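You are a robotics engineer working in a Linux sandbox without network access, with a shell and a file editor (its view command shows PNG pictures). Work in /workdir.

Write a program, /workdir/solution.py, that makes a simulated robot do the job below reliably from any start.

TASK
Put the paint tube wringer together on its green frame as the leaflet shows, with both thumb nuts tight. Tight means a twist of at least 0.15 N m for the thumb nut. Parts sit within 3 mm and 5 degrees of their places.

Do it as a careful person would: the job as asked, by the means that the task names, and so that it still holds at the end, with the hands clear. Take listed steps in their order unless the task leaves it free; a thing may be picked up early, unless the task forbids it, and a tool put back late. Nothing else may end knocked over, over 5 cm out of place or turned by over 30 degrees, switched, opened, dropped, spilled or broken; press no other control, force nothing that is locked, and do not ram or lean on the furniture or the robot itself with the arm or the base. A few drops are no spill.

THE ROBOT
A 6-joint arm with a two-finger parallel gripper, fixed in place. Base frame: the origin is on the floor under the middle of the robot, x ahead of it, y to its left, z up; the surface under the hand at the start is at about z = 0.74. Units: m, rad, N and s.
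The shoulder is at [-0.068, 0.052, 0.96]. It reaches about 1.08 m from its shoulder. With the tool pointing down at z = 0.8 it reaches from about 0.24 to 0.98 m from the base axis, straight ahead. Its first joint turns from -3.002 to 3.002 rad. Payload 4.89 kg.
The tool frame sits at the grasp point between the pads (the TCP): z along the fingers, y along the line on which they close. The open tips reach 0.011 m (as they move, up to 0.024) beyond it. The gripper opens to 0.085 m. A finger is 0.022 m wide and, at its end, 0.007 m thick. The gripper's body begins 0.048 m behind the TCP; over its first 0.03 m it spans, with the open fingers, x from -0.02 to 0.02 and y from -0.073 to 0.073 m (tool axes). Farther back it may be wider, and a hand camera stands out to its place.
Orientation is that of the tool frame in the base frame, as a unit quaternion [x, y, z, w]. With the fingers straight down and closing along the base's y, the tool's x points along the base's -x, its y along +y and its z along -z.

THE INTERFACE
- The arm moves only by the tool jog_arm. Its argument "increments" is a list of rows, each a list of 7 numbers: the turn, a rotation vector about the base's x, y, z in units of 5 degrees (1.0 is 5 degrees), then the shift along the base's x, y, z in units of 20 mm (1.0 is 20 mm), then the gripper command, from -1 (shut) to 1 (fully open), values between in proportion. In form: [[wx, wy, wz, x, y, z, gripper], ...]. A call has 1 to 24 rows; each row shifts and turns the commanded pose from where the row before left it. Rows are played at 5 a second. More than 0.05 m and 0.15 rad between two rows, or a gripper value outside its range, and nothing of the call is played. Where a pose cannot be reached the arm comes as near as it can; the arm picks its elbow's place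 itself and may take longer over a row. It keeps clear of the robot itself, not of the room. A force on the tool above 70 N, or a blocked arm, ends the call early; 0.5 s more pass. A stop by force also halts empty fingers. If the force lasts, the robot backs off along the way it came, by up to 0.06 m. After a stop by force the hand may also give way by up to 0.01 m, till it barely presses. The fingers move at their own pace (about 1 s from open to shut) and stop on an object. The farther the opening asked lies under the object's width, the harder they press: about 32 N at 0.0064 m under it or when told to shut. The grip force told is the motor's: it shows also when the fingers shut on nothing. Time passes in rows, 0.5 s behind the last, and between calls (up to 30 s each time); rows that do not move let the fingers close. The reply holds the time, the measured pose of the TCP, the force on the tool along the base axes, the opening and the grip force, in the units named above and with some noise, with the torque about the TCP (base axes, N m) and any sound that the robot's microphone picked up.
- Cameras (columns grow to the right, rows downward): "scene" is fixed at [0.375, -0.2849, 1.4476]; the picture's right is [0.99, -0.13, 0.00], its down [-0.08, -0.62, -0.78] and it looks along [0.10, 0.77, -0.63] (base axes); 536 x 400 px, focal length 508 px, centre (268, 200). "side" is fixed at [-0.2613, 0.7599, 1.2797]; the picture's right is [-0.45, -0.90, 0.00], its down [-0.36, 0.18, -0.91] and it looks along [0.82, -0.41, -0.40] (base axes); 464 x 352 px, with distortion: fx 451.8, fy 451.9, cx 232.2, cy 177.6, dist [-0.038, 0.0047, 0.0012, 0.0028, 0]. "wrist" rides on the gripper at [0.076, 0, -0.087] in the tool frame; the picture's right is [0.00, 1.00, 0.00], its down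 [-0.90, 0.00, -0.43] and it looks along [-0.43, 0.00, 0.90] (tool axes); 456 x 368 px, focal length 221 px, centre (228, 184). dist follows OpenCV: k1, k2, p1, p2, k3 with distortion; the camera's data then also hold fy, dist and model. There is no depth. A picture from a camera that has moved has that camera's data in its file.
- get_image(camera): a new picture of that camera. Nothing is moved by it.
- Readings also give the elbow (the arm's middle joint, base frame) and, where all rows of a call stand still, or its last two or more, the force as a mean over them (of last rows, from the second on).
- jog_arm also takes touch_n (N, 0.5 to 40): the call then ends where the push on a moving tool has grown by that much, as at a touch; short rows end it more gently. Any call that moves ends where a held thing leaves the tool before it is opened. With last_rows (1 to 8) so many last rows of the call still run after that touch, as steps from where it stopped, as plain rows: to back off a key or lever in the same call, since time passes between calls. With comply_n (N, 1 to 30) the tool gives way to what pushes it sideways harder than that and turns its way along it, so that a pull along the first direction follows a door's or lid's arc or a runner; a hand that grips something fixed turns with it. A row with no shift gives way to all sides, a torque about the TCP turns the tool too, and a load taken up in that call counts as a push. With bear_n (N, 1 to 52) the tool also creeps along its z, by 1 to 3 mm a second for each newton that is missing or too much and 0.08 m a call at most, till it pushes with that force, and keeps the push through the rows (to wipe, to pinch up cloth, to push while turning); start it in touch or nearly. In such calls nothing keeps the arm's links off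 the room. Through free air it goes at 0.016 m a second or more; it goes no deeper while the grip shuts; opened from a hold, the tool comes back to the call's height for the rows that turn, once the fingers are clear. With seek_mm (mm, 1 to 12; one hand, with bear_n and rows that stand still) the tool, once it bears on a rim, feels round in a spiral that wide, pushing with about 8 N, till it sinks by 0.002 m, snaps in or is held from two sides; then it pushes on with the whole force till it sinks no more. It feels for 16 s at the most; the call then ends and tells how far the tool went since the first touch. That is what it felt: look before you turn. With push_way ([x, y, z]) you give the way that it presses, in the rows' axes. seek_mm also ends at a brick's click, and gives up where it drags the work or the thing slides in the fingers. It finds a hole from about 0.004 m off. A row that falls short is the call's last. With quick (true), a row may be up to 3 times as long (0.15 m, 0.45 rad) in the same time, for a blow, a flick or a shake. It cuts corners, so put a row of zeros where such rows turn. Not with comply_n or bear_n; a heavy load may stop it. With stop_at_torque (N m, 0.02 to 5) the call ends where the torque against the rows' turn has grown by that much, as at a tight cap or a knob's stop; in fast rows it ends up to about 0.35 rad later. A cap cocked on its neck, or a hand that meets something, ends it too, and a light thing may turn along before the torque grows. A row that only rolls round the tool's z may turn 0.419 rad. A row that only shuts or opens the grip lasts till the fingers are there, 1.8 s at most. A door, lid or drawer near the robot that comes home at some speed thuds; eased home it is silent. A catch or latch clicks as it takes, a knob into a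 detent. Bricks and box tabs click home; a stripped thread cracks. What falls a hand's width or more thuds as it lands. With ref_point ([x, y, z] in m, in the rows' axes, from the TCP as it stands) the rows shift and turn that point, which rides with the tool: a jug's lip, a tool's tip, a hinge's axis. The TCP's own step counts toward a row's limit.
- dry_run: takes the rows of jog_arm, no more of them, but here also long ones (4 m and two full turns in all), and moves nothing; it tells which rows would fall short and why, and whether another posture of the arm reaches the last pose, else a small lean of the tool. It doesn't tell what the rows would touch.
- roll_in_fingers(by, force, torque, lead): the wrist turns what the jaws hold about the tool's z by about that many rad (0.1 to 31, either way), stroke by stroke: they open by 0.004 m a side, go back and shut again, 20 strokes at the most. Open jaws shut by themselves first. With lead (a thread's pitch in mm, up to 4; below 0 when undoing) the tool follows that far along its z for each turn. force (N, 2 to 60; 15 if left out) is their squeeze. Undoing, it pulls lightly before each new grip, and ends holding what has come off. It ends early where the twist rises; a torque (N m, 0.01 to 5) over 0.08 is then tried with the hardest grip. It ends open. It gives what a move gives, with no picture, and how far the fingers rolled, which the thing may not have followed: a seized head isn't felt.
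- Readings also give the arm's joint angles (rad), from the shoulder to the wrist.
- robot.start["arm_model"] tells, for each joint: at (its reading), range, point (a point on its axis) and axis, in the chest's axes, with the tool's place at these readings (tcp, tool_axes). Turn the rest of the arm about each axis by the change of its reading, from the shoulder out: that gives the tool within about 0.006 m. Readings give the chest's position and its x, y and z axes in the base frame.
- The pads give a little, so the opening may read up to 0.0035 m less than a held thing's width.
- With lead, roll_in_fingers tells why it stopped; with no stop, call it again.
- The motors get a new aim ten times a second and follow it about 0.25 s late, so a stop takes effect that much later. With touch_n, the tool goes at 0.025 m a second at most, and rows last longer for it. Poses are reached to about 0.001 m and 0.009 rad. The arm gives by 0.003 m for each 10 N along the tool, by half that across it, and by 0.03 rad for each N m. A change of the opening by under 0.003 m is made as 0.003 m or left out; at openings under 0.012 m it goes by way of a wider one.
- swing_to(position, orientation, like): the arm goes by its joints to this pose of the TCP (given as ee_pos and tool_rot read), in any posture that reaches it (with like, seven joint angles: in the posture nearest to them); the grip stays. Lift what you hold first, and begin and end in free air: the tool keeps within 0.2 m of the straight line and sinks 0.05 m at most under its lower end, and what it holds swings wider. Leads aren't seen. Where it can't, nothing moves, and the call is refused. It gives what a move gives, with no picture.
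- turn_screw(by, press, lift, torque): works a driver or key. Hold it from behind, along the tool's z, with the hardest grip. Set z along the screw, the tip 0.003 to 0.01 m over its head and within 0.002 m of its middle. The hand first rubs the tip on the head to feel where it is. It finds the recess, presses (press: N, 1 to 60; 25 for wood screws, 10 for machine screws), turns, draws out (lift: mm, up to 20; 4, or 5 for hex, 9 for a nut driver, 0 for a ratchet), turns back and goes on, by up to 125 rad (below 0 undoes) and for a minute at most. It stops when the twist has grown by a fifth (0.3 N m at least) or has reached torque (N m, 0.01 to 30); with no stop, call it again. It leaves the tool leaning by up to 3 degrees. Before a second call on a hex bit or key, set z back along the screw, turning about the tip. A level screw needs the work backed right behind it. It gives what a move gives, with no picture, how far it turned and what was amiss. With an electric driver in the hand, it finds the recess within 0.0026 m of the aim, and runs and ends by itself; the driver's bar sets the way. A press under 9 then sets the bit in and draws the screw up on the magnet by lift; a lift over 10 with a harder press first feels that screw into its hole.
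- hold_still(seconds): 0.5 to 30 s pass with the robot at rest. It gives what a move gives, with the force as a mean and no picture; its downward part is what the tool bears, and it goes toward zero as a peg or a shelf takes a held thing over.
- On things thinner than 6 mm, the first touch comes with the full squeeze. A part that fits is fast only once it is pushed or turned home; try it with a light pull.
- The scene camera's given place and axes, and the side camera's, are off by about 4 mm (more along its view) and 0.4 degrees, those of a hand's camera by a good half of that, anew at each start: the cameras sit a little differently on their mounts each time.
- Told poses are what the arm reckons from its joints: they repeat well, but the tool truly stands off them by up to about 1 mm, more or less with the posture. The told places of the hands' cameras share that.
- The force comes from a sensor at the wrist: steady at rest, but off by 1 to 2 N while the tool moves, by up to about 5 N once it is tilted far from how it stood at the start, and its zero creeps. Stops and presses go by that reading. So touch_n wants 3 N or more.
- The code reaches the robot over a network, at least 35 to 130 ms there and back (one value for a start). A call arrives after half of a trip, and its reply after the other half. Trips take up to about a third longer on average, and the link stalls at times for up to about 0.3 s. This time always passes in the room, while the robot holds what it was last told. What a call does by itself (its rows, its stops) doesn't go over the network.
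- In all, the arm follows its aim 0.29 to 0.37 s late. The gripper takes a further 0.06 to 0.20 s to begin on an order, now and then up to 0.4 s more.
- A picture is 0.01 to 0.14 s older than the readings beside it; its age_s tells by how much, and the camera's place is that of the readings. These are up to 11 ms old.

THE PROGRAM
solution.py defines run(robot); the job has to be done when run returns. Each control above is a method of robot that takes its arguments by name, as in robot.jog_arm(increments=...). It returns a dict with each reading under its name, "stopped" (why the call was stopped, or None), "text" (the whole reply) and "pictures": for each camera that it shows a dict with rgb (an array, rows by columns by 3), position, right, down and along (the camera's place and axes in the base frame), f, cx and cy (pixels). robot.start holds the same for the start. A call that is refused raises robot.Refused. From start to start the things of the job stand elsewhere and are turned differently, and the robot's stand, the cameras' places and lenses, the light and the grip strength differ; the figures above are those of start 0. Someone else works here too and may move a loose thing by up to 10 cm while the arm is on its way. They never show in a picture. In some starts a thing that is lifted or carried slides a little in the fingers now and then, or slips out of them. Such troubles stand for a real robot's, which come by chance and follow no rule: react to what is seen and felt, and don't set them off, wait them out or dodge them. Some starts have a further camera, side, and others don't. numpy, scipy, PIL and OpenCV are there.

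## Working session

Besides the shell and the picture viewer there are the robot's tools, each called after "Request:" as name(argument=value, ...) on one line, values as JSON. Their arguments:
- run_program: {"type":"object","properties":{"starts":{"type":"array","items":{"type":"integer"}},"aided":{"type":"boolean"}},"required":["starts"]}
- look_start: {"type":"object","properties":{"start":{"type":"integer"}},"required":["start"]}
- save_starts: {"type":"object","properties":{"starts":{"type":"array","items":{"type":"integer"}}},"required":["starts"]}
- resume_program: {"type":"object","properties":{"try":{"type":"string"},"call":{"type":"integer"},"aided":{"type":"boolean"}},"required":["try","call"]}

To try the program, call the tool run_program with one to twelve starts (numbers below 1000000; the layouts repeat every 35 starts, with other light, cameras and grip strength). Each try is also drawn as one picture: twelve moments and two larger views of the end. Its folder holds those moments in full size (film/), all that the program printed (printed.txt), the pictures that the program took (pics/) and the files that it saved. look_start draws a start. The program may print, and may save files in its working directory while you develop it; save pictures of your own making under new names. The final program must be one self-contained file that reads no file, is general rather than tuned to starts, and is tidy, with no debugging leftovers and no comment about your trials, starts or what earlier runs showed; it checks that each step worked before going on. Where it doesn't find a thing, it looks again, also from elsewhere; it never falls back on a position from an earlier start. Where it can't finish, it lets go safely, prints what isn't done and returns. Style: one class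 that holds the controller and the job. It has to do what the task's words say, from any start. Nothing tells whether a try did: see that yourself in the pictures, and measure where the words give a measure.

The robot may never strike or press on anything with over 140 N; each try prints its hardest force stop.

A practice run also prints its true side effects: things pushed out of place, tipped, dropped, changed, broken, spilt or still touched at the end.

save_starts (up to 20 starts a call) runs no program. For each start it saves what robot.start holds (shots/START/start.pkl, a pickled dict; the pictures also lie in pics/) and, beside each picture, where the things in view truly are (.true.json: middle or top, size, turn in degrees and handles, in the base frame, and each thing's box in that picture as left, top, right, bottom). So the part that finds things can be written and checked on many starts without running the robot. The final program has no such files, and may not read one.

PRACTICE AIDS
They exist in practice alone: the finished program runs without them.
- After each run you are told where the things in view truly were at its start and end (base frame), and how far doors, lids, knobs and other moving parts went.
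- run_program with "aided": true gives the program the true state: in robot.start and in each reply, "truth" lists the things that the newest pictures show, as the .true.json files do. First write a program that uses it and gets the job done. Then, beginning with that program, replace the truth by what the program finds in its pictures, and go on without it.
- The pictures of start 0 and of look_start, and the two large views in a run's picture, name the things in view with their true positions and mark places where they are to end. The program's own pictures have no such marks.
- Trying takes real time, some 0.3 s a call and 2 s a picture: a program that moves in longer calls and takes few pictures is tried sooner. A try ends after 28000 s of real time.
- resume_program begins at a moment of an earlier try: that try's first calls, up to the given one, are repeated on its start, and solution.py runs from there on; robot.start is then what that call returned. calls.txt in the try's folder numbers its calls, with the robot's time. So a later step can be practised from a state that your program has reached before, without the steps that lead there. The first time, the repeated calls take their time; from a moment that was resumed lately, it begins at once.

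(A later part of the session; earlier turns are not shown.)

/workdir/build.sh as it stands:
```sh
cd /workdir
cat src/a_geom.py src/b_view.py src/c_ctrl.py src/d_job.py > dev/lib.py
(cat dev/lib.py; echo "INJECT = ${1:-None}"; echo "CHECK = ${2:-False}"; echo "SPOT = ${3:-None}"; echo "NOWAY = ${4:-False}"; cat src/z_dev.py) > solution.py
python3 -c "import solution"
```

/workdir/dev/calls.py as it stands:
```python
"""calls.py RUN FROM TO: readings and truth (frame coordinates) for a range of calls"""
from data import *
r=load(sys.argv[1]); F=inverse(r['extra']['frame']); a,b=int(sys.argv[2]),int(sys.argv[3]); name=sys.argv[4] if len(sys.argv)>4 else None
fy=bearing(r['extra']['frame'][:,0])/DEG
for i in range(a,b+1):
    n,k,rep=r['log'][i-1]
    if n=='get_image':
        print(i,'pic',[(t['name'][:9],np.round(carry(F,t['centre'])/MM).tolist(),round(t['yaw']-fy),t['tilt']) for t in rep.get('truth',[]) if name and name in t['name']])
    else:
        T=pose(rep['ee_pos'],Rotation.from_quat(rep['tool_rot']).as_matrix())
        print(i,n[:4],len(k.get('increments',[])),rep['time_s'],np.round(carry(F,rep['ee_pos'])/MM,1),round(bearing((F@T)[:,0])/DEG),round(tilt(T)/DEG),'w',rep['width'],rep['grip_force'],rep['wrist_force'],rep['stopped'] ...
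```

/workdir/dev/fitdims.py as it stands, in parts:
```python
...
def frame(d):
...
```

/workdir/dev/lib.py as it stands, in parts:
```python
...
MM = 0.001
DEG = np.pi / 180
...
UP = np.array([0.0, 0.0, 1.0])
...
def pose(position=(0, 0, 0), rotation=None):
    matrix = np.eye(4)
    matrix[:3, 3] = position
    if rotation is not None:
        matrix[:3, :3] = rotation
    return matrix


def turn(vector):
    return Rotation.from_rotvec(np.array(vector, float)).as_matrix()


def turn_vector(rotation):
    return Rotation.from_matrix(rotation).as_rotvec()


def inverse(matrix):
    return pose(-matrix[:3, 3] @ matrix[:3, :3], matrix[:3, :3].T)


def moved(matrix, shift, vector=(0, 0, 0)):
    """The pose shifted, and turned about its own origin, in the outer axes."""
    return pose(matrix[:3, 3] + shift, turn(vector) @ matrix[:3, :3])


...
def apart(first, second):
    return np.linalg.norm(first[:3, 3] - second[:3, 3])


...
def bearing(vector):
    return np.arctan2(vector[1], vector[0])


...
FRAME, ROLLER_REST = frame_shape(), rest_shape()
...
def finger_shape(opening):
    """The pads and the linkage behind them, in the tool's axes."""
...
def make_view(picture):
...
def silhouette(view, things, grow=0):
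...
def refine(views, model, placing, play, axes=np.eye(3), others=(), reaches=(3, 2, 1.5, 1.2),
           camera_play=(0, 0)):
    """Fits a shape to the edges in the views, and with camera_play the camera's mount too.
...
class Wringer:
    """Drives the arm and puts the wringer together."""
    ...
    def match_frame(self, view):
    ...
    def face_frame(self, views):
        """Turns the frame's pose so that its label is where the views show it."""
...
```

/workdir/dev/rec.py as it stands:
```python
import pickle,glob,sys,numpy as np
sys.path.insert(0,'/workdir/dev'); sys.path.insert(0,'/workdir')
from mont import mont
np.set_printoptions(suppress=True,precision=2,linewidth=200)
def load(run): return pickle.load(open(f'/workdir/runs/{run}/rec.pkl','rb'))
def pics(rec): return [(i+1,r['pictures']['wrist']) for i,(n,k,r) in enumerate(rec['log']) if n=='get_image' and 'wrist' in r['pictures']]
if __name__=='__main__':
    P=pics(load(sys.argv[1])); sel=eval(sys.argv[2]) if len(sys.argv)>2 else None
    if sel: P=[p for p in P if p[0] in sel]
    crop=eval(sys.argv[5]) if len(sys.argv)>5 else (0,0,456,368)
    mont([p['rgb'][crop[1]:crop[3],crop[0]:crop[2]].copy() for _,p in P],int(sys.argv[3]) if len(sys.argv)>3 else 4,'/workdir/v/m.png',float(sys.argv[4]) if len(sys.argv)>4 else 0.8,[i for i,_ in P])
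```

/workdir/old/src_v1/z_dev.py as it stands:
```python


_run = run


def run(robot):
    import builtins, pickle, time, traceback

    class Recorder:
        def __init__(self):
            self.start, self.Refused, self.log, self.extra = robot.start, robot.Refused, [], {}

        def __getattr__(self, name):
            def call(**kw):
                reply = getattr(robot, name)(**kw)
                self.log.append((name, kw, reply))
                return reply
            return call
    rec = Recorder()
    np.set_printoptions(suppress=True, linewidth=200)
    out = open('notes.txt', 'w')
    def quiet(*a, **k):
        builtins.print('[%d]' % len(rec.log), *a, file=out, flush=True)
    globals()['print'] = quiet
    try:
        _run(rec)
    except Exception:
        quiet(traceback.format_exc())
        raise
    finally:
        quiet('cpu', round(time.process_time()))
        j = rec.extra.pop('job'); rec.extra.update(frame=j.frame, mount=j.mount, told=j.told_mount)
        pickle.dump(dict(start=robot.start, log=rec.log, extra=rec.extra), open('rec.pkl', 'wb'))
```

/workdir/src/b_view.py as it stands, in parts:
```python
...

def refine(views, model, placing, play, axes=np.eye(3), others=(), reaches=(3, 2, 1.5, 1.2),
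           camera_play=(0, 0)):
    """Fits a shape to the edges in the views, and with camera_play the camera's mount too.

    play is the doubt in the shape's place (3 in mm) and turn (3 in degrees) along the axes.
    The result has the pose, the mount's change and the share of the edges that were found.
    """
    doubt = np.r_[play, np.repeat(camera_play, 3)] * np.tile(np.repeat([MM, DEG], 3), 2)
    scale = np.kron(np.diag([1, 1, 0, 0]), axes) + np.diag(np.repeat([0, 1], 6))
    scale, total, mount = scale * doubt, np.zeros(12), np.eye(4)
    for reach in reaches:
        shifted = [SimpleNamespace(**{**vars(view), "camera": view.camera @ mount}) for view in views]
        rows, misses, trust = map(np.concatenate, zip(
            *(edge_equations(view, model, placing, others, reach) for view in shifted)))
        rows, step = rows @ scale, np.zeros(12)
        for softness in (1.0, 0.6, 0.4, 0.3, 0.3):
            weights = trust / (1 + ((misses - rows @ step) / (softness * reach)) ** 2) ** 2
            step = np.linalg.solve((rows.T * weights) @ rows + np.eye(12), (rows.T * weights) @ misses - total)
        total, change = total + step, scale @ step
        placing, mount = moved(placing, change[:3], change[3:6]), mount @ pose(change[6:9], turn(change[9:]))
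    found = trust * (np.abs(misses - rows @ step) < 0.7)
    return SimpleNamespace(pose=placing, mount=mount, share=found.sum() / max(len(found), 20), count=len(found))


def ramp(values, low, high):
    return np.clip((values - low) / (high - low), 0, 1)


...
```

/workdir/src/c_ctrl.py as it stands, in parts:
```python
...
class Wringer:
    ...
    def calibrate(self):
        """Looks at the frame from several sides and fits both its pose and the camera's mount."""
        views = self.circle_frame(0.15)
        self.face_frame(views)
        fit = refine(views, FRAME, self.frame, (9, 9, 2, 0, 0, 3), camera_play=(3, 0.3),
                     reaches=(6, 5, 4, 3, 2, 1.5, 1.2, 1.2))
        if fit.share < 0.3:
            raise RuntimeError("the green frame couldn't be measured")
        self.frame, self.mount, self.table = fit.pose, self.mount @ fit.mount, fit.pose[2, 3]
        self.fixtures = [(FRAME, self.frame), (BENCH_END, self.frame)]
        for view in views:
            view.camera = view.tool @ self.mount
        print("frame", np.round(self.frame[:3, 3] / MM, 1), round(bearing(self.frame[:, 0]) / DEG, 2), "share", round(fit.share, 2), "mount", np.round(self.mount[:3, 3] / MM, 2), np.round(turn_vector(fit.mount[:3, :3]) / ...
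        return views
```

```bash
cd /workdir && sed -n 301,600p src/d_job.py; cat src/z_dev.py
```

```text
    # Laying down

    def parking(self, seat):
        """A tool pose that lays the held part on a bare place, from where its next grip is a better one."""
        part, things = self.held, self.obstacles()
        tippings, lean = laying(part.kind, part.grip)
        level = pose(rotation=hand_axes(0, lean))
        low = min(underside(part.kind.shape, level @ part.grip), carry(level, tip_corners(self.width))[:, 2].min())
        level = moved(level, -np.r_[(level @ part.grip)[:2, 3], low])
        room = part.kind.shape.radius + 0.025
        bare = cv2.blur(self.bare, (int(2 * room / CELL),) * 2)
        spots = carry(self.frame, CHART[::12, ::12][bare[::12, ::12] > 0.8])
        costs = (np.linalg.norm(spots - self.tool[:3, 3], axis=1) - 5 * gap_to(things, spots + UP * 5 * MM, room + 0.04)
                 + 5 * np.maximum(0.0, np.hypot(*(spots - self.arm.shoulder)[:, :2].T) - 0.8))
        heading, options = bearing(self.tool[:, 1]) - np.pi / 2, []
        for spot, aside in product(spots[np.argsort(costs)[:40]], (0, 45, -45, 90, -90, 135, -135, 180)):
            tool = pose(spot, turn(UP * (heading + aside * DEG))) @ level
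            if all(self.reachable(step) and self.clearance(step, self.width + 14 * MM, things, part) > 7 * MM
                   for step in (tool, moved(tool, UP * 0.04), backed(tool, HOVER))):
                laid = SimpleNamespace(kind=part.kind, pose=levelled(part.kind, tool @ part.grip), free=False)
                grip = self.choose_grip(laid, seat)
                options.append((grip.cost if grip else np.inf, tool))
                if (grip and grip.regrips <= tippings and grip.gap > 6 * MM) or len(options) > 20:
                    break
        if not options:
            raise RuntimeError(f"there is no room to lay the {part.kind.name} down")
        print("parking", tippings, round(lean / DEG), len(options))  #dbg
        return min(options, key=lambda option: option[0])[1]

    def set_down(self, seat):
        """Lays the held part on the table, to be taken anew."""
        tool = self.parking(seat)
        if self.bring(moved(tool, UP * 0.04)):
            self.feel(-UP * 0.046, 4, step=3 * MM)
            print("set down", round((self.tool[2, 3] - tool[2, 3]) / MM, 1))  #dbg
            if self.holding():
                self.let_go(14 * MM, HOVER)

    def bring(self, goal):
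        """Carries the held part to the goal; tells whether it is still in the fingers."""
        for _ in range(3):
            arrived = self.travel(goal)
            if not self.holding() or arrived:
                return self.held is not None
        raise RuntimeError(f"the arm can't carry the {self.held.kind.name} on")

    def let_go(self, slack, lift):
        part, self.held = self.held, None
        part.pose, part.state = self.tool @ part.grip, "doubtful"
        self.set_fingers(self.width + slack)
        self.go(self.pulled_in(backed(self.tool, lift)))

    # Fitting

    def measure_grip(self, view):
        """Fits the held part anew, as it may have slid or turned between the pads; little change is likeliest."""
        part, large = self.held, not self.held.kind.small
        play, fits = (2, 0.5, 0.3 if large else 0.05, 0, 0.5 * large, 0.5), []
        for slide, angle in product((0, -3, 3), range(-12, 13, 3) if large else (0,)):
            start = moved(part.grip, (slide * MM, 0, 0), (0, angle * DEG, 0))
            fits.append(refine([view], part.kind.shape, view.tool @ start, play, view.tool[:3, :3]))
            fits[-1].share *= (0.95 if slide else 1) * (0.85 if angle else 1)
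        best = max(fits, key=lambda fit: fit.share)
        print("hold", round(best.share, 2), np.round((inverse(view.tool) @ best.pose)[:3, 3] / MM, 1), np.round((inverse(view.tool) @ best.pose - part.grip)[:3, 3] / MM, 1), np.round(turn_vector((inverse(view.tool) @ best.pose)[:3, :3] @ part.grip[:3, :3].T) / DEG, 1))  #dbg
        if best.share > 0.25:
            part.grip = inverse(view.tool) @ best.pose

    def line_up(self, seat):
        """Holds the part just over its seat, judged in pictures of both; gives the tool's seat pose."""
        part, kind = self.held, self.held.kind
        for _ in range(3):
            view = self.look()
            self.measure_grip(view)
            others = [(kind.shape, view.tool @ part.grip)] + self.obstacles()[len(self.fixtures):]
            fit = refine([view], FRAME, self.frame, (1, 1, 0.5, 0, 0, 0.5), others=others, reaches=(2.5, 2, 1.5, 1.2))
            tools = [fit.pose @ seat @ same @ inverse(part.grip) for same in kind.alike]
            tool = min(tools, key=lambda tool: turned_apart(tool, self.tool))
            part.ready = part.ready and self.seating(kind, part.grip, seat) is not None
            if not part.ready:
                break
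            goal = moved(tool, UP * (kind.entry + 6 * MM))
            off = np.linalg.norm((goal - self.tool)[:2, 3]) + 0.03 * turned_apart(goal, self.tool)
            print("line up: frame", round(fit.share, 2), np.round((inverse(self.frame) @ fit.pose)[:3, 3] / MM, 2), "off", np.round((goal - self.tool)[:3, 3] / MM, 1))  #dbg
            near = apart(goal, self.tool) < 3 * MM
            self.settle(goal)
            if not self.holding() or (near and off < 1.5 * MM):
                break
        return tool

    def press(self, tool):
        """Feels down towards the tool's seat pose till it goes no deeper; gives how far it falls short."""
        for _ in range(4):
            before = self.tool[2, 3]
            touched = self.feel(UP * (tool[2, 3] - 3 * MM - before), 8)
            short = self.tool[2, 3] - tool[2, 3]
            if not touched or short < 1.5 * MM or before - self.tool[2, 3] < 0.7 * MM or self.reply["grip_force"] < 10:
                break
        return short

    def insert(self, seat):
        """Lowers the held part on to its seat; tells whether it got there."""
        part, kind = self.held, self.held.kind
        tool = self.seating(kind, part.grip, seat)
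        if tool is None:
            return False
        above = self.pulled_in(moved(tool, UP * (0.128 - underside(kind.shape, seat))))
        if not self.bring(above):
            return False
        for nudge in (0, 1, -1):
            tool = self.line_up(moved(seat, (nudge * MM, 0, 0)))
            if not self.holding() or not part.ready:
                break
            short = self.press(tool)
            print("insert", kind.name, nudge, "short", round(short / MM, 1), np.round((tool - self.tool)[:2, 3] / MM, 1), self.reply["wrist_force"], self.reply["wrist_torque"])  #dbg
            if self.holding() and short > kind.give and kind.spin != 0:
                self.follow([], rest=6, bear_n=8, seek_mm=4)
                print("seek", self.reply["stopped"], self.reply.get("the tool went since the first touch"))  #dbg
                short = self.press(tool)
                print("insert", kind.name, "sought", "short", round(short / MM, 1), np.round((tool - self.tool)[:2, 3] / MM, 1), self.reply["wrist_force"], self.reply["wrist_torque"])  #dbg
            if not self.holding() or short < kind.give:
                return self.held is not None
            self.go(moved(self.tool, UP * (kind.entry + 6 * MM - short)))
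            if not self.holding():
                break
        if self.held:
            self.go(above)
        return False

    def height_over(self, part, seat):
        """How high a picture shows the part over its seat; None if it doesn't show it well."""
        view, things = self.look(), self.obstacles(but=part)
        fits = [refine([view], part.kind.shape, moved(self.frame @ seat, UP * rise * MM), (0.5, 0.5, 2, 0, 0, 1),
                       others=things, reaches=(2, 1.5, 1.2)) for rise in (0, 3, 6)]
        best = fits[np.argmax(np.array([fit.share for fit in fits]) * (1.15, 1, 1))]
        print("height", part.kind.name, np.round([fit.share for fit in fits], 2), np.round([(fit.pose[2, 3] - self.table - seat[2, 3]) / MM for fit in fits], 1))  #dbg
        return best.pose[2, 3] - self.table - seat[2, 3] if best.share > 0.3 else None

    def sits(self, part, seat):
        own = inverse(self.frame @ seat) @ part.pose
        lowest = -NUT_TRAVEL if part.kind is NUTS else 0.0
        return (np.hypot(*own[:2, 3]) < 2.8 * MM and lowest - 2 * MM < own[2, 3] < 2 * MM
                and skew(part.kind, own, pose()) < (4 if not part.free else 9) * DEG)

    def tighten(self, nut, seat):
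        """Spins a nut down its stud till the twist is reached; tells whether it is tight on the plate.

        Weak fingers slip before the first twist is reached, so later rounds ask for less of a margin.
        """
        width, home = NUTS.spans[0][1], moved(seat, -UP * NUT_TRAVEL)
        grip = inverse(backed(pose(UP * NUTS.tips, FINGERS_DOWN), tip_reach(width)))
        tool = self.seating(NUTS, grip, moved(seat, UP * min(0.0, nut.pose[2, 3] - self.table - seat[2, 3])))
        if tool is None:
            raise RuntimeError("the stud is out of reach")
        self.opening = width + 13 * MM
        self.travel(self.pulled_in(moved(tool, UP * 0.035)))
        self.settle(moved(tool, UP * 0.02))
        self.feel((tool - self.tool)[:3, 3], 6)
        tight, lowest = False, (self.frame @ home @ inverse(grip))[2, 3]
        for torque in NUT_TORQUES if apart(self.tool, tool) < 2.5 * MM else ():
            if self.tool[2, 3] < lowest:
                self.go(moved(self.tool, UP * (lowest + 1.5 * MM - self.tool[2, 3])))
            self.note(self.robot.roll_in_fingers(by=31, lead=1.0, torque=torque))
            print("roll", self.reply.get("fingers rolled"), self.reply.get("strokes"), round((tool[2, 3] - self.tool[2, 3]) / MM, 1), self.reply["stopped"])  #dbg
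            if self.reply["stopped"]:
                tight = "rose to the torque" in self.reply["stopped"]
                break
        self.go(self.pulled_in(backed(self.tool, 0.04)))
        nut.pose = self.frame @ home
        return tight and (self.height_over(nut, home) or 0.0) < 2.5 * MM

    def fit(self, part, seat):
        """Brings a part on to its seat, by as many regrips as it needs; tells whether it got there."""
        kind, failed, misses, refusals = part.kind, [], 0, 0
        for _ in range(24):
            if part.state in ("lost", "doubtful"):
                self.find(part, seat)
            if self.sits(part, seat):
                if kind is not NUTS or self.tighten(part, seat):
                    return True
                part.state, refusals = "doubtful", refusals + 1
            elif (grip := self.aim(part, seat, failed) if misses < 3 else None) is None:
                if part.state == "measured":
                    if not self.drag(part):
                        break
                    misses = 0
                part.state = "doubtful"
            elif not self.take(part, grip):
                failed.append(grip.tool)
                misses += part.state != "lost"
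            elif part.ready and self.insert(seat):
                self.let_go(9 * MM, kind.entry + 0.03)
                part.pose, part.free = self.frame @ seat, False
                if (self.height_over(part, seat) or 0.0) < 2.5 * MM:
                    part.state = "measured"
            elif self.holding():
                refusals += part.ready
                self.set_down(seat)
            if refusals >= 3:
                break
        return False

    def lay_aside(self, part, seat):
        """Takes a part off the frame, if the hand can get at it, and lays it on the table."""
        failed = []
        for _ in range(6):
            if part.state != "measured":
                self.find(part, seat)
            if underside(part.kind.shape, part.pose) < self.table + 5 * MM:
                return
            grip = self.aim(part, seat, failed)
            if grip is None:
                if part.state == "measured":
                    return
            elif self.take(part, grip):
                self.set_down(seat)
            else:
                failed.append(grip.tool)

    def clear_frame(self, stray, seat):
        """Takes the fitted parts off again, the last first, and with them a part that has gone astray."""
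        order, self.done = [(stray, seat)] + self.done[::-1], []
        print("clear", stray.kind.name)  #dbg
        for part, place in order * 2:
            self.lay_aside(part, place)

    def assemble(self):
        """Finds the frame and the parts, then fits them in the leaflet's order."""
        self.finds = []  #dbg
        self.find_frame()
        self.survey(self.calibrate() + self.tour(SURVEYS[0]))
        setbacks = 0
        while len(self.done) < len(STEPS):
            kind, seat = STEPS[len(self.done)]
            parts = [part for part in self.parts if part.kind is kind and part.state != "fitted"]
            parts = parts or [self.add_part(kind, self.frame, "lost")]
            part = min(parts, key=lambda part: apart(part.pose, self.frame @ seat))
            if self.fit(part, seat):
                part.state = "fitted"
                self.done.append((part, seat))
            elif setbacks < 2 and not any(other.kind is NUTS for other, _ in self.done):
                setbacks += 1
                self.clear_frame(part, seat)
            else:
                raise RuntimeError(f"the {kind.name} wouldn't go on to its seat")

    def give_up(self, trouble):
        """Lets go of what the hand holds, as low as it can, and tells what isn't done."""
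        print(f"Not done, as {trouble}:", ", ".join(kind.name for kind, _ in STEPS[len(self.done):]))
        if self.holding():
            try:
                self.set_down(self.held.kind.seats[0])
            except RuntimeError:
                self.feel(-UP * (self.tool[2, 3] - self.table), 4, step=4 * MM)
                self.let_go(9 * MM, HOVER)

    def withdraw(self):
        self.go(self.pulled_in(moved(self.tool, UP * max(0.0, self.table + 0.25 - self.tool[2, 3]))))


def run(robot):
    job = Wringer(robot)
    robot.extra["job"] = job  #dbg
    try:
        job.assemble()
    except (RuntimeError, ValueError, robot.Refused) as trouble:
        job.give_up(trouble)
    job.withdraw()


_run = run


def run(robot):
    import builtins, pickle, time, traceback

    rng, drops = np.random.default_rng(int(robot.start['pictures']['wrist']['rgb'].astype(int).sum())), []

    class Recorder:
        def __init__(self):
            self.start, self.Refused, self.log, self.extra, self.busy = robot.start, robot.Refused, [], {}, False

        def __getattr__(self, name):
            def call(**kw):
                job = self.extra.get('job')
                callers = [f.name for f in traceback.extract_stack()]
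                if INJECT and name == 'jog_arm' and job.held and 'bring' in callers and 'insert' in callers and len(kw['increments']) > 6 and len(drops) < INJECT[1] and job.held.kind.name[:3] in INJECT[3] and drops.count(job.held.kind.name) < INJECT[4] and rng.random() < INJECT[0]:
                    rows = [list(row) for row in kw['increments']]
                    moving = max(k for k, row in enumerate(rows) if any(row[:6]) or k == 0) + 1
                    cut = int(np.clip(round(moving * rng.uniform(*INJECT[2])), 2, moving))
                    rows = rows[:cut]
                    rows[-1][6] = 2 * (job.width + 0.012) / 0.085 - 1
                    rows = rows[:22] + [[0] * 6 + [2 * (job.width + 0.012) / 0.085 - 1]] * 2
                    self.log.append((name, dict(increments=rows), robot.jog_arm(increments=rows)))
                    rows = [[0] * 6 + [-1]] * 2
                    reply = dict(robot.jog_arm(increments=rows))
                    reply['stopped'] = 'the held thing left the tool'
                    drops.append(job.held.kind.name)
                    self.log.append((name, dict(increments=rows), reply))
                    print('inject', job.held.kind.name, np.round(carry(inverse(job.frame), reply['ee_pos']) / MM))
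                    return reply
                if SPOT and name == 'jog_arm' and job.held and 'bring' in callers and 'insert' in callers and not self.busy and len(job.done) in SPOT and len(job.done) not in drops:
                    self.busy = True
                    drops.append(len(job.done))
                    spot = np.array(SPOT[len(job.done)], float) * (1, rng.choice((-1, 1)), 1) + rng.uniform(-1, 1, 3) * (12, 3, 0)
                    job.travel(pose(carry(job.frame, spot * MM), job.tool[:3, :3]))
                    for value in (2 * (job.width + 0.012) / 0.085 - 1, -1):
                        rows = [[0] * 6 + [value]] * 2
                        reply = dict(robot.jog_arm(increments=rows))
                        self.log.append((name, dict(increments=rows), reply))
                    reply['stopped'] = 'the held thing left the tool'
                    print('inject', job.held.kind.name, np.round(spot))
                    self.busy = False
                    return reply
                reply = getattr(robot, name)(**kw)
                self.log.append((name, kw, reply))
                return reply
            return call
    rec = Recorder()
    np.set_printoptions(suppress=True, linewidth=200)
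    out = open('notes.txt', 'w')
    def quiet(*a, **k):
        builtins.print('[%d]' % len(rec.log), *a, file=out, flush=True)
    globals()['print'] = quiet
    plain_tell = Wringer.tell
    def tell(self, part):
        text = plain_tell(self, part)
        found = []
        for _, _, reply in rec.log[::-1][:16]:
            found += [t for t in reply.get('truth', []) if t['name'] == part.kind.name]
        if found:
            centre = carry(part.pose, (0.0175 * (part.kind is DRIVE), 0, 0))
            t = min(found, key=lambda t: round(np.linalg.norm(t['centre'] - centre), 2))
            text += ' | err %s yaw %d tilt %s vs %d,%d' % (np.round((centre - t['centre']) / MM, 1), (bearing(part.pose[:, 0]) / DEG - t['yaw'] + 45) % 90 - 45, t['tilt'], np.arcsin(np.clip(part.pose[2, 0], -1, 1)) / DEG, np.arccos(np.clip(part.pose[2, 2], -1, 1)) / DEG)
        return text
    Wringer.tell = tell
    if NOWAY:
        plain_way, skipped = Wringer.way_out, []
        def way_out(self, part, grip):
            shift = plain_way(self, part, grip)
            if shift.any() and not skipped:
                skipped.append(1)
                return shift * 0
            return shift
        Wringer.way_out = way_out
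    try:
        _run(rec)
        job = rec.extra['job']
        if CHECK and len(job.done) == 9:
            for seat in NUTS.seats:
                def yaw():
                    job.look()
                    place = carry(job.frame @ seat, (0, 0, 0))
                    return min((t for t in rec.log[-1][2]['truth'] if t['name'] == 'thumb nut'), key=lambda t: np.linalg.norm(t['centre'] - place))['yaw']
                grip = inverse(backed(pose(UP * NUTS.tips, FINGERS_DOWN), tip_reach(0.026)))
                tool = job.seating(NUTS, grip, moved(seat, -UP * NUT_TRAVEL))
                job.opening = 0.039
                job.travel(job.pulled_in(moved(tool, UP * 0.035)))
                job.settle(moved(tool, UP * 0.02))
                job.feel((tool - job.tool)[:3, 3], 6)
                twists = [yaw()]
                job.set_fingers(0.0)
                zero = job.reply['wrist_torque'][2]
                for _ in range(14):
                    job.follow([moved(job.tool, 0, -UP * 1.0 * DEG)], rest=2)
                    twists.append((round(zero - job.reply['wrist_torque'][2], 2), yaw()) if _ % 2 else round(zero - job.reply['wrist_torque'][2], 2))
                    if abs(zero - job.reply['wrist_torque'][2]) > 0.3:
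                        break
                print('check', twists, yaw())
                job.set_fingers(0.039)
                job.go(job.pulled_in(backed(job.tool, 0.04)))
    except Exception:
        quiet(traceback.format_exc())
        builtins.print('dev error')
    finally:
        quiet('cpu', round(time.process_time()))
        j = rec.extra.pop('job'); rec.extra.update(frame=j.frame, mount=j.mount, told=j.told_mount)
        pickle.dump(dict(start=robot.start, log=rec.log, extra=rec.extra), open('rec.pkl', 'wb'))
```

```bash
cd /workdir && cat dev/data.py dev/off.py; ls runs; head -20 runs/028_start154/notes.txt; grep -h "^\[[0-9]*\] frame \[" runs/0{22,25,26,27,28}*/notes.txt
```

```text
import sys,glob,os; sys.path.insert(0,'/workdir/dev')
from rec import *
import lib
from lib import *
RUNS=sorted(os.path.basename(d) for p in ('007','008','009') for d in glob.glob(f'/workdir/runs/{p}_*'))
SH={'drive roller':DRIVE_ROLLER,'upper roller':UPPER_ROLLER,'brass spacer':SPACER,'pressure block':BLOCK,'bridge plate':PLATE,'thumb nut':NUT}
def true_pose(t):
    R=turn(UP*t['yaw']*DEG); c=np.array(t['centre'])
    if t['name']=='drive roller':
        R=R@turn([0,-t['tilt']*DEG,0]); c=c-R[:,0]*0.0175
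    return pose(c,R)
def views(run):
    r=load(run); V=[]; T={}; last=r['start']
    for i,(n,k,rep) in enumerate(r['log']):
        if n!='get_image': last=rep; continue
        v=make_view(rep['pictures']['wrist'])
        v.tool=pose(last['ee_pos'],v.camera[:3,:3]@r['extra']['told'][:3,:3].T)
        v.camera=v.tool@r['extra']['mount']
        v.blind=silhouette(v,[(finger_shape(last['width']),v.tool)],grow=2); v.no=i+1; v.width=last['width']
        V.append(v)
        for t in rep.get('truth',[]): T[(t['name'],tuple(np.round(t['centre'],2)))]=t
    return r,V,list(T.values())
"""offline job from a recorded run's truth"""
from data import *
cv2.setNumThreads(1)
KINDS={k.name:k for k in LEAFLET_ORDER}
class R: pass
def job(run,survey=True):
    r,V,T=views(run); ro=R(); ro.start=r['start']; j=Wringer(ro); j.frame=r['extra']['frame']; j.table=j.frame[2,3]; j.finds=[]; j.mount=r['extra']['mount']
    j.fixtures=[(FRAME,j.frame),(BENCH_END,j.frame)]
    first={}
    for n,k,rep in r['log'][:27]:
        for t in rep.get('truth',[]): first[(t['name'],tuple(np.round(t['centre'],2)))]=t
    for t in first.values():
        if t['name']=='leaflet':
            Rz=turn(UP*t['yaw']*DEG); 
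            if (Rz[:,1]@j.frame[:3,1])<0: Rz=Rz@turn(UP*np.pi)
            c=np.array(t['centre']); c[2]=j.table
            j.fixtures.append((LEAFLET,pose(c-Rz[:,1]*0.0935,Rz)))
        elif t['name']=='roller rest':
            c=np.array(t['centre']); c[2]=j.table; j.fixtures.append((ROLLER_REST,pose(c,turn(UP*t['yaw']*DEG))))
        elif t['name'] in KINDS:
            t=dict(t)
            if t['name']=='drive roller': t['tilt']=-3.9 if t['centre'][2]<0.76 else 0
            j.add_part(KINDS[t['name']],true_pose(t),'seen')
    j.bare=np.ones(CHART.shape[:2],np.float32)
    return j,r,V
002_start1
004_start0
005_start0
006_start0
007_start0
007_start27
008_start1
008_start10
008_start12
008_start13
008_start14
008_start15
008_start2
008_start3
008_start5
008_start6
008_start7
008_start9
009_start16
009_start18
009_start20
009_start21
009_start23
009_start24
009_start26
009_start28
009_start30
009_start31
009_start32
009_start33
010_start0
011_start0
012_start0
013_start0
014_start0
014_start1
014_start2
014_start3
015_start10
015_start11
015_start4
015_start5
015_start6
015_start7
015_start8
015_start9
016_start7
017_start10
017_start27
018_start11
018_start23
018_start27
018_start33
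019_start0
019_start1
019_start2
019_start4
020_start12
020_start3
020_start5
020_start6
021_start17
021_start19
021_start22
021_start25
021_start29
021_start34
022_start54
022_start77
023_start77
024_start54
025_start109
025_start111
025_start113
025_start114
025_start118
025_start119
025_start120
025_start121
025_start123
026_start125
026_start126
026_start129
026_start131
026_start133
026_start135
026_start136
026_start137
026_start155
027_start120
027_start155
028_start141
028_start147
028_start154
028_start170
[6] frame match 0.73 0.69
[18] label [0.05 0.81]
[18] frame [ 671.1 -491.9  741. ] -89.76 share 0.45 mount [ 77.41   0.65 -91.61] [-0.04  0.14 -0.12]
[30] found drive roller [ 184.3 -138.2   15.5] x[-0.99  0.09  0.07] z[ 0.07 -0.01  1.  ] doubtful  | err [2.1 0.6 0.7] yaw 0 tilt 4 vs 3,3 0.35
[30] found upper roller [-155.6    4.3   10.4] x[ 0.98  0.2  -0.01] z[0.01 0.   1.  ] doubtful  | err [ 1.8 -0.3 -1.6] yaw 0 tilt 0 vs 0,0 0.35
[30] found bridge plate [-187.9  205.4    4.9] x[ 1.   -0.02  0.  ] z[0. 0. 1.] seen  | err [ 1.7 -0.2  0.9] yaw 0 tilt 0 vs 0,0 0.56
[30] found brass spacer [-250.9  -96.2    6.1] x[-0.07  1.    0.  ] z[0. 0. 1.] seen  | err [ 2.9 -0.4  1.1] yaw 0 tilt 0 vs 0,0 0.58
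[30] found pressure block [-177.8  -92.7    7.1] x[0.15 0.99 0.  ] z[0. 0. 1.] doubtful  | err [2.6 0.4 1.1] yaw 0 tilt 0 vs 0,0 0.45
[30] found pressure block [-203.8  129.     6.9] x[0.49 0.87 0.  ] z[0. 0. 1.] doubtful  | err [2.2 0.4 0.9] yaw 0 tilt 0 vs 0,0 0.41
[30] found thumb nut [ -78.1 -125.     7.9] x[ 0.  1. -0.] z[0. 0. 1.] doubtful  | err [2.8 0.6 1. ] yaw -39 tilt 0 vs 0,0 0.38
[30] found brass spacer [ -36.  -220.8    5.8] x[-0.68  0.74  0.  ] z[0. 0. 1.] doubtful  | err [3.1 0.1 0.8] yaw 0 tilt 0 vs 0,0 0.36
[30] found thumb nut [-53.6  84.3   8. ] x[ 0.  1. -0.] z[0. 0. 1.] doubtful  | err [-1.8 -1.   1. ] yaw -33 tilt 0 vs 0,0 0.31
[38]    place drive roller [ 0.002 -0.003  0.011] 0.161
[38]    fits drive roller [0.37 0.32]
[38] inspect drive roller [ 184. -138.   15.] 0.37
[44]    place drive roller [0.    0.    0.011] 0.129
[44]    place drive roller [0.005 0.1   0.006] 0.036
[52]    place drive roller [ 0.002 -0.003  0.011] 0.156
[52]    fits drive roller [0.35 0.28]
[52] inspect drive roller [ 184. -138.   11.] 0.35
[14] frame [608.  480.6 740.2] -44.86 share 0.75 mount [ 74.83   1.09 -84.25] [-0.1  -0.07  0.06]
[14] frame [608.1 551.3 740.3] -44.76 share 0.8 mount [ 75.28  -0.83 -88.05] [-0.38  0.02 -0.  ]
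[15] frame [643.1 445.7 739.4] -44.77 share 0.75 mount [ 77.95  -1.89 -88.16] [-0.05  0.1  -0.14]
[14] frame [607.9 622.1 740.4] -44.91 share 0.78 mount [ 76.26  -0.34 -88.04] [-0.31 -0.06  0.08]
[14] frame [643.3 445.5 740. ] -44.89 share 0.69 mount [ 75.25  -0.6  -84.33] [ 0.07  0.14 -0.11]
[15] frame [678.7 551.5 740. ] -44.97 share 0.75 mount [ 74.96   0.41 -83.72] [-0.23 -0.03 -0.02]
[17] frame [714.3 516.1 740.8] -45.13 share 0.74 mount [ 77.88   2.32 -86.73] [-0.16  0.18  0.  ]
[14] frame [ 670.  -490.1  740.2] -90.12 share 0.73 mount [ 74.81   2.34 -90.71] [-0.18 -0.06 -0.09]
[15] frame [ 619.6 -440.5  740.4] -90.12 share 0.73 mount [ 77.24  -2.49 -85.95] [-0.01  0.09 -0.18]
[14] frame [ 670.1 -190.7  740.8] -90.03 share 0.69 mount [ 78.78  -0.47 -88.85] [-0.17 -0.29 -0.12]
[15] frame [607.6 622.7 740.2] -44.78 share 0.8 mount [ 75.44   3.21 -86.02] [-0.15 -0.06 -0.12]
[14] frame [714.  516.2 739.9] -44.97 share 0.64 mount [ 74.17   0.5  -85.21] [-0.28 -0.09  0.07]
[14] frame [ 551.5 -537.6  739.9] -135.19 share 0.61 mount [ 77.92   0.58 -88.88] [ 0.05 -0.05  0.01]
[14] frame [ 409.9 -678.9  740. ] -135.15 share 0.75 mount [ 74.19  -3.09 -86.43] [-0.31 -0.3   0.19]
[15] frame [ 620.3 -539.5  739.5] -89.81 share 0.69 mount [ 76.87   1.7  -84.98] [-0.16 -0.07 -0.23]
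[14] frame [608.  551.8 740.1] -44.86 share 0.76 mount [ 77.22  -1.95 -89.01] [-0.54 -0.05 -0.03]
[14] frame [919.7 -39.9 739.7] -89.79 share 0.78 mount [ 76.08  -1.11 -87.44] [-0.25  0.2  -0.11]
[14] frame [643.  445.1 739.9] -44.69 share 0.7 mount [ 79.25  -2.3  -87.63] [ 0.15 -0.07  0.03]
[14] frame [ 869.9 -139.1  740.3] -89.92 share 0.75 mount [ 75.72  -0.39 -86.86] [-0.29  0.15 -0.15]
[15] frame [ 620.1 -440.3  740.5] -90.09 share 0.73 mount [ 73.78   2.3  -84.46] [0.01 0.26 0.09]
[15] frame [ 619.7 -440.4  740. ] -90.18 share 0.75 mount [ 77.47  -2.31 -85.25] [-0.11  0.05 -0.13]
[15] frame [ 620.  -440.3  740.5] -90.08 share 0.73 mount [ 73.79   2.32 -84.43] [0.02 0.25 0.08]
[15] frame [642.5 587.7 740.5] -44.81 share 0.71 mount [ 76.69   0.39 -86.6 ] [-0.43  0.18 -0.31]
[15] frame [608.  551.4 739.8] -45.05 share 0.77 mount [ 75.17   1.88 -86.14] [-0.24  0.1  -0.07]
[18] frame [ 671.1 -491.9  741. ] -89.76 share 0.45 mount [ 77.41   0.65 -91.61] [-0.04  0.14 -0.12]
[14] frame [920.1 -40.  740.3] -89.94 share 0.77 mount [ 76.16   0.34 -82.48] [ 0.03 -0.13  0.02]
```

```bash
cd /workdir/dev && python3 calls.py 028_start154 0 19; cat > t8.py <<'E'
from data import *
import time
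cv2.setNumThreads(1)
class R: pass
def setup(run):
    r=load(run); ro=R(); ro.start=r['start']; j=Wringer(ro)
    V=[]; last=r['start']
    for i,(n,k,rep) in enumerate(r['log'][:19]):
        if n!='get_image': last=rep; continue
        v=make_view(rep['pictures']['wrist'])
        v.tool=pose(last['ee_pos'],v.camera[:3,:3]@j.told_mount[:3,:3].T); v.camera=v.tool@j.mount
        v.blind=silhouette(v,[(finger_shape(last['width']),v.tool)],grow=2); v.no=i+1
        V.append(v)
    k=0
    while True:
        f=j.match_frame(V[k]); k+=1
        if f is not None: break
    j.frame=f
    return j,r,V[k:k+6]
def show(tag,fit,j):
    print(tag,np.round(fit.pose[:3,3]/MM,1),round(bearing(fit.pose[:,0])/DEG,2),'share',round(fit.share,2),'dmount',np.round(fit.mount[:3,3]/MM,2),np.round(turn_vector(fit.mount[:3,:3])/DEG,2))
if __name__=='__main__':
    j,r,V=setup('028_start154')
    print([v.no for v in V]); j.face_frame(V)
    print(np.round(j.frame[:3,3]/MM,1), bearing(j.frame[:,0])/DEG)
    fit=refine(V,FRAME,j.frame,(9,9,2,0,0,3),camera_play=(3,0.3),reaches=(6,5,4,3,2,1.5,1.2,1.2)); show('joint',fit,j)
    for v in V:
        f=refine([v],FRAME,j.frame,(9,9,9,2,2,3),reaches=(6,5,4,3,2,1.5,1.2,1.2)); show('single %d'%v.no,f,j)
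        print('   ',np.round(v.camera[:3,:3].T@(f.pose[:3,3]-(0.67,-0.49,0.74))/MM,1))
E
python3 t8.py
```

```text
0 jog_ 10 3745.4 [ 41.7  16.9 250.4] -129 1 w 0.0396 0.1 [0.5, -0.8, -0.6]  
1 jog_ 24 5.7 [-127.3 -573.7  324.3] -170 4 w 0.0852 0.1 [0.3, 0.6, 0.2]  
2 jog_ 9 6.6 [-126.4 -577.3  324.1] -171 4 w 0.0852 0.1 [0.3, 0.8, 0.3]  
3 pic []
4 jog_ 24 12.3 [ -64.1 -116.5  329.2] -133 5 w 0.0852 0.1 [0.1, 0.5, 0.3]  
5 jog_ 6 14.2 [-56.4 -59.5 329.7] -129 5 w 0.0852 0.1 [0.0, 0.1, 0.9]  
6 pic []
7 jog_ 12 17.7 [-38.5 -47.4 161.2] -129 19 w 0.0852 0.0 [0.0, -0.1, 0.0]  
8 pic []
9 jog_ 11 20.7 [ -9.2   2.5 149.5] 171 0 w 0.0852 0.1 [0.1, 0.3, 0.6]  
10 pic []
11 jog_ 13 24.2 [  7.4 -19.3 157.1] 101 21 w 0.0852 0.1 [0.6, 1.7, 0.1]  
12 pic []
13 jog_ 20 29.0 [  2.5   2.5 218.7] -130 16 w 0.0852 0.1 [0.4, 0.4, 0.2]  
14 pic []
15 jog_ 11 32.1 [  5.1  -8.2 149.5] -69 1 w 0.0852 0.1 [0.4, -0.1, 0.6]  
16 pic []
17 jog_ 11 35.1 [-17.7   6.1 157.4] -14 20 w 0.0852 0.1 [0.4, -1.6, -0.4]  
18 pic []
19 jog_ 17 40.3 [250.9 -49.7 172.7] -90 19 w 0.0852 0.0 [0.1, 0.8, 0.5]  
frame match 0.73 0.69
[8, 10, 12, 14, 16, 18]
label [0.05 0.81]
[ 672.4 -494.2  736.2] -89.86528697889928
joint [ 671.1 -491.9  741. ] -89.76 share 0.45 dmount [ 0.59 -0.6  -5.79] [-0.04  0.14 -0.12]
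single 8 [ 673.9 -495.6  737.2] -90.02 share 0.74 dmount [0. 0. 0.] [0. 0. 0.]
    [-1.9  2.7  6.6]
single 10 [ 674.  -495.7  734.3] -89.65 share 0.3 dmount [0. 0. 0.] [0. 0. 0.]
    [4.9 2.1 7.3]
single 12 [ 671.3 -491.7  739.9] -89.39 share 0.27 dmount [0. 0. 0.] [0. 0. 0.]
    [ 1.9 -1.  -0. ]
single 14 [ 671.2 -493.7  735.3] -89.9 share 0.76 dmount [0. 0. 0.] [0. 0. 0.]
    [-2.1  2.5  5.2]
single 16 [ 675.9 -489.3  735.8] -90.07 share 0.7 dmount [0. 0. 0.] [0. 0. 0.]
    [-1.5  3.4  6.2]
single 18 [ 672.5 -491.8  735. ] -90.14 share 0.43 dmount [0. 0. 0.] [0. 0. 0.]
    [-2.9 -1.6  4.9]
```

```bash
cd /workdir/dev && cat > t9.py <<'E'
from t8 import *
import sys
def shifted(views,mount): return [SimpleNamespace(**{**vars(v),'camera':v.camera@mount}) for v in views]
def A(V,frame): return refine(V,FRAME,frame,(9,9,2,0,0,3),camera_play=(3,0.3),reaches=(6,5,4,3,2,1.5,1.2,1.2))
def B(V,frame):
    return refine(V,FRAME,frame,(9,9,2,0,0,3),camera_play=(5,0.3),reaches=(9,8,7,6,6,5,5,4,4,3,3,2,1.5,1.2,1.2))
def C(V,frame):
    best=A(V,frame)
    for _ in range(3):
        fits=[]
        for axis,l in product(np.eye(3),(-4,4)):
            m=best.mount@pose(axis*l*MM); f=A(shifted(V,m),best.pose); f.mount=m@f.mount; fits.append(f)
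        r=max(fits,key=lambda f:f.share)
        if r.share<1.03*best.share: break
        best=r
    return best
rng=np.random.default_rng(int(sys.argv[1]))
for run in sys.argv[2:]:
    j,r,V=setup(run); j.face_frame(V)
    true=inverse(j.told_mount)@r['extra']['mount']; F=r['extra']['frame']
    for k in range(5):
        if run.endswith('154') and k==0: W=V; f0=j.frame; e=np.zeros(3)
        else:
            e=rng.normal(size=3)*(4,4,6); err=pose(e*MM,turn(rng.normal(size=3)*0.3*DEG))
            W=shifted(V,true@err)
            f0=moved(F,np.r_[rng.normal(size=2)*4,-0.7*e[2]]*MM,UP*rng.normal()*0.5*DEG)
        out=[]
        for M in (A,B,C):
            t=time.process_time(); f=M(W,f0); out.append('%.2f(%.1f,%.0fs)'%(f.share,apart(f.pose,F)/MM,time.process_time()-t))
        print(run,np.round(e),*out,flush=True)
E
(python3 t9.py 1 028_start154 028_start170 026_start129 | grep -v -e label -e match > /tmp/o1 &  python3 t9.py 2 025_start120 026_start125 022_start54 | grep -v -e label -e match > /tmp/o2; wait); cat /tmp/o1 /tmp/o2
```

```text
028_start154 [0. 0. 0.] 0.45(0.0,1s) 0.72(3.3,1s) 0.72(3.2,6s)
028_start154 [1. 3. 2.] 0.36(6.2,1s) 0.72(3.3,1s) 0.72(3.3,6s)
028_start154 [1. 0. 3.] 0.72(3.3,0s) 0.72(3.3,1s) 0.72(3.3,4s)
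028_start154 [-3. -1.  0.] 0.20(10.4,1s) 0.32(3.7,1s) 0.72(3.2,8s)
028_start154 [-2.  1.  1.] 0.24(8.2,0s) 0.36(18.2,1s) 0.72(3.2,8s)
028_start170 [-2. -7.  1.] 0.67(1.8,0s) 0.77(0.2,1s) 0.77(0.2,7s)
028_start170 [ 0.  0. -3.] 0.77(0.0,0s) 0.77(0.0,1s) 0.77(0.0,3s)
028_start170 [ 4. -4.  5.] 0.77(0.3,0s) 0.77(0.2,1s) 0.77(0.3,3s)
028_start170 [-4.  1. -3.] 0.31(3.1,0s) 0.77(0.1,1s) 0.77(0.1,7s)
028_start170 [-3.  3.  2.] 0.77(0.1,1s) 0.77(0.1,1s) 0.77(0.1,4s)
026_start129 [ 1. -7. -7.] 0.30(8.4,1s) 0.75(0.1,1s) 0.76(0.3,6s)
026_start129 [ 4.  1. -1.] 0.75(0.0,0s) 0.75(0.0,1s) 0.75(0.0,3s)
026_start129 [ 1. -3.  5.] 0.75(0.2,1s) 0.75(0.1,1s) 0.75(0.2,3s)
026_start129 [ 7. -0. -4.] 0.49(2.3,1s) 0.75(0.1,1s) 0.75(0.1,8s)
026_start129 [ 2. -4.  4.] 0.27(8.2,0s) 0.33(6.6,1s) 0.75(0.0,8s)
025_start120 [ 1. -2. -2.] 0.73(0.0,1s) 0.73(0.0,1s) 0.73(0.0,3s)
025_start120 [-2.  4. -2.] 0.73(0.0,1s) 0.73(0.0,1s) 0.73(0.0,4s)
025_start120 [ 1. -4.  5.] 0.73(0.1,1s) 0.73(0.1,1s) 0.73(0.1,3s)
025_start120 [-7. -7. -9.] 0.22(8.7,0s) 0.23(14.9,1s) 0.73(0.2,9s)
025_start120 [-1.  3. -7.] 0.73(0.1,0s) 0.73(0.1,1s) 0.73(0.1,4s)
026_start125 [ 4. -1.  8.] 0.63(0.3,1s) 0.64(0.2,1s) 0.63(0.3,3s)
026_start125 [ 0.  4. 14.] 0.37(6.6,0s) 0.64(0.3,1s) 0.64(0.2,6s)
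026_start125 [-0.  3. -6.] 0.25(5.4,0s) 0.64(0.2,1s) 0.64(0.1,8s)
026_start125 [-3.  2. -0.] 0.64(0.0,0s) 0.64(0.0,1s) 0.64(0.0,5s)
026_start125 [-3.  4. -1.] 0.30(7.2,1s) 0.64(0.0,1s) 0.64(0.2,6s)
022_start54 [ 6. -3.  1.] 0.32(3.1,1s) 0.75(0.1,1s) 0.75(0.0,7s)
022_start54 [-3. -6. -2.] 0.24(8.8,1s) 0.28(7.2,1s) 0.33(12.8,10s)
022_start54 [ 7. -4.  6.] 0.24(6.5,0s) 0.75(0.2,1s) 0.74(0.2,6s)
022_start54 [7. 3. 0.] 0.31(5.2,1s) 0.75(0.1,1s) 0.75(0.1,6s)
022_start54 [-2. -2. -8.] 0.44(3.7,1s) 0.75(0.1,1s) 0.75(0.0,7s)
```

```bash
cd /workdir && python3 - <<'E'
import re
p='src/b_view.py'; s=open(p).read()
old='''def refine(views, model, placing, play, axes=np.eye(3), others=(), reaches=(3, 2, 1.5, 1.2),
           camera_play=(0, 0)):
    """Fits a shape to the edges in the views, and with camera_play the camera's mount too.

    play is the doubt in the shape's place (3 in mm) and turn (3 in degrees) along the axes.
    The result has the pose, the mount's change and the share of the edges that were found.
    """
    doubt = np.r_[play, np.repeat(camera_play, 3)] * np.tile(np.repeat([MM, DEG], 3), 2)
    scale = np.kron(np.diag([1, 1, 0, 0]), axes) + np.diag(np.repeat([0, 1], 6))
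    scale, total, mount = scale * doubt, np.zeros(12), np.eye(4)
'''
new='''def refine(views, model, placing, play, axes=np.eye(3), others=(), reaches=(3, 2, 1.5, 1.2),
           camera_play=(0, 0), mount=np.eye(4)):
    """Fits a shape to the edges in the views, and with camera_play a change of the camera's mount too.

    play is the doubt in the shape's place (3 in mm) and turn (3 in degrees) along the axes.
    The result has the pose, the mount's change and the share of the edges that were found.
    """
    doubt = np.r_[play, np.repeat(camera_play, 3)] * np.tile(np.repeat([MM, DEG], 3), 2)
    scale = np.kron(np.diag([1, 1, 0, 0]), axes) + np.diag(np.repeat([0, 1], 6))
    scale, total = scale * doubt, np.zeros(12)
'''
assert old in s; s=s.replace(old,new)
old='''def ramp(values, low, high):'''
new='''def fit_frame_and_mount(views, frame):
    """Fits the frame's pose and the camera's mount together, hopping out of fits that are only half right."""
    def fit(placing, mount):
        return refine(views, FRAME, placing, (9, 9, 2, 0, 0, 3), camera_play=(5, 0.3), mount=mount,
                      reaches=(9, 8, 7, 6, 5, 4, 3, 2, 1.5, 1.2, 1.2))

    best, hops = None, [(frame, np.eye(4))]
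    for _ in range(5):
        hops += [(hops[0][0], hops[0][1] @ pose(axis * length * MM)) for axis, length in product(np.eye(3), (-5, 5))]
        rival = max((fit(*hop) for hop in hops), key=lambda fit: fit.share)
        if best and rival.share < 1.03 * best.share:
            break
        best, hops = rival, [(rival.pose, rival.mount)]
    return best


def ramp(values, low, high):'''
s=s.replace(old,new); open(p,'w').write(s)
p='src/c_ctrl.py'; s=open(p).read()
old='''        fit = refine(views, FRAME, self.frame, (9, 9, 2, 0, 0, 3), camera_play=(3, 0.3),
                     reaches=(6, 5, 4, 3, 2, 1.5, 1.2, 1.2))
'''
new='''        fit = fit_frame_and_mount(views, self.frame)
'''
assert old in s; s=s.replace(old,new); open(p,'w').write(s)
E
sh build.sh; cd dev; sed -i 's/for M in (A,B,C)/for M in (fit_frame_and_mount,)/' t9.py
(python3 t9.py 1 028_start154 028_start170 026_start129 025_start109 026_start137| grep -v -e label -e match > /tmp/o1 &  python3 t9.py 2 025_start120 026_start125 022_start54 026_start126 025_start113 | grep -v -e label -e match > /tmp/o2; wait); cat /tmp/o1 /tmp/o2
```

```text
028_start154 [0. 0. 0.] 0.72(3.3,10s)
028_start154 [1. 3. 2.] 0.72(3.3,9s)
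028_start154 [1. 0. 3.] 0.72(3.3,9s)
028_start154 [-3. -1.  0.] 0.72(3.2,15s)
028_start154 [-2.  1.  1.] 0.72(3.2,9s)
028_start170 [-2. -7.  1.] 0.77(0.1,10s)
028_start170 [ 0.  0. -3.] 0.77(0.1,12s)
028_start170 [ 4. -4.  5.] 0.77(0.2,10s)
028_start170 [-4.  1. -3.] 0.77(0.1,9s)
028_start170 [-3.  3.  2.] 0.77(0.1,11s)
026_start129 [ 1. -7. -7.] 0.75(0.2,11s)
026_start129 [ 4.  1. -1.] 0.75(0.0,10s)
026_start129 [ 1. -3.  5.] 0.75(0.1,9s)
026_start129 [ 7. -0. -4.] 0.75(0.1,13s)
026_start129 [ 2. -4.  4.] 0.75(0.0,15s)
025_start109 [-5.  2. -5.] 0.75(0.2,13s)
025_start109 [-3. -1. -6.] 0.75(0.2,13s)
025_start109 [ 2. -2. -1.] 0.75(0.1,13s)
025_start109 [-4. -2. 10.] 0.75(0.2,12s)
025_start109 [-3.  1.  4.] 0.75(0.0,9s)
026_start137 [ 0. -0.  1.] 0.75(0.1,14s)
026_start137 [ 2.  1. -6.] 0.75(0.2,12s)
026_start137 [ 1. -2.  7.] 0.75(0.1,10s)
026_start137 [ 2. -4. 11.] 0.75(0.2,11s)
026_start137 [ 7. -4. -2.] 0.75(0.0,11s)
025_start120 [ 1. -2. -2.] 0.73(0.0,9s)
025_start120 [-2.  4. -2.] 0.73(0.0,9s)
025_start120 [ 1. -4.  5.] 0.73(0.1,9s)
025_start120 [-7. -7. -9.] 0.73(0.2,10s)
025_start120 [-1.  3. -7.] 0.73(0.1,9s)
026_start125 [ 4. -1.  8.] 0.64(0.2,10s)
026_start125 [ 0.  4. 14.] 0.64(0.3,9s)
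026_start125 [-0.  3. -6.] 0.64(0.1,10s)
026_start125 [-3.  2. -0.] 0.64(0.0,10s)
026_start125 [-3.  4. -1.] 0.64(0.0,10s)
022_start54 [ 6. -3.  1.] 0.75(0.1,9s)
022_start54 [-3. -6. -2.] 0.75(0.0,10s)
022_start54 [ 7. -4.  6.] 0.75(0.2,11s)
022_start54 [7. 3. 0.] 0.75(0.1,9s)
022_start54 [-2. -2. -8.] 0.75(0.1,9s)
026_start126 [-2.  8. -0.] 0.61(0.3,9s)
026_start126 [-6.  3. -5.] 0.61(0.5,11s)
026_start126 [-2.  0. -2.] 0.61(0.2,11s)
026_start126 [-1. -8.  5.] 0.61(0.1,10s)
026_start126 [ 1.  1. -5.] 0.61(0.4,9s)
025_start113 [ 3. -4. -5.] 0.69(0.1,9s)
025_start113 [-8.  1.  5.] 0.69(0.1,9s)
025_start113 [ 6. -8.  3.] 0.69(0.1,10s)
025_start113 [-8. -1.  8.] 0.69(0.2,10s)
025_start113 [-4.  5.  8.] 0.69(0.2,9s)
```

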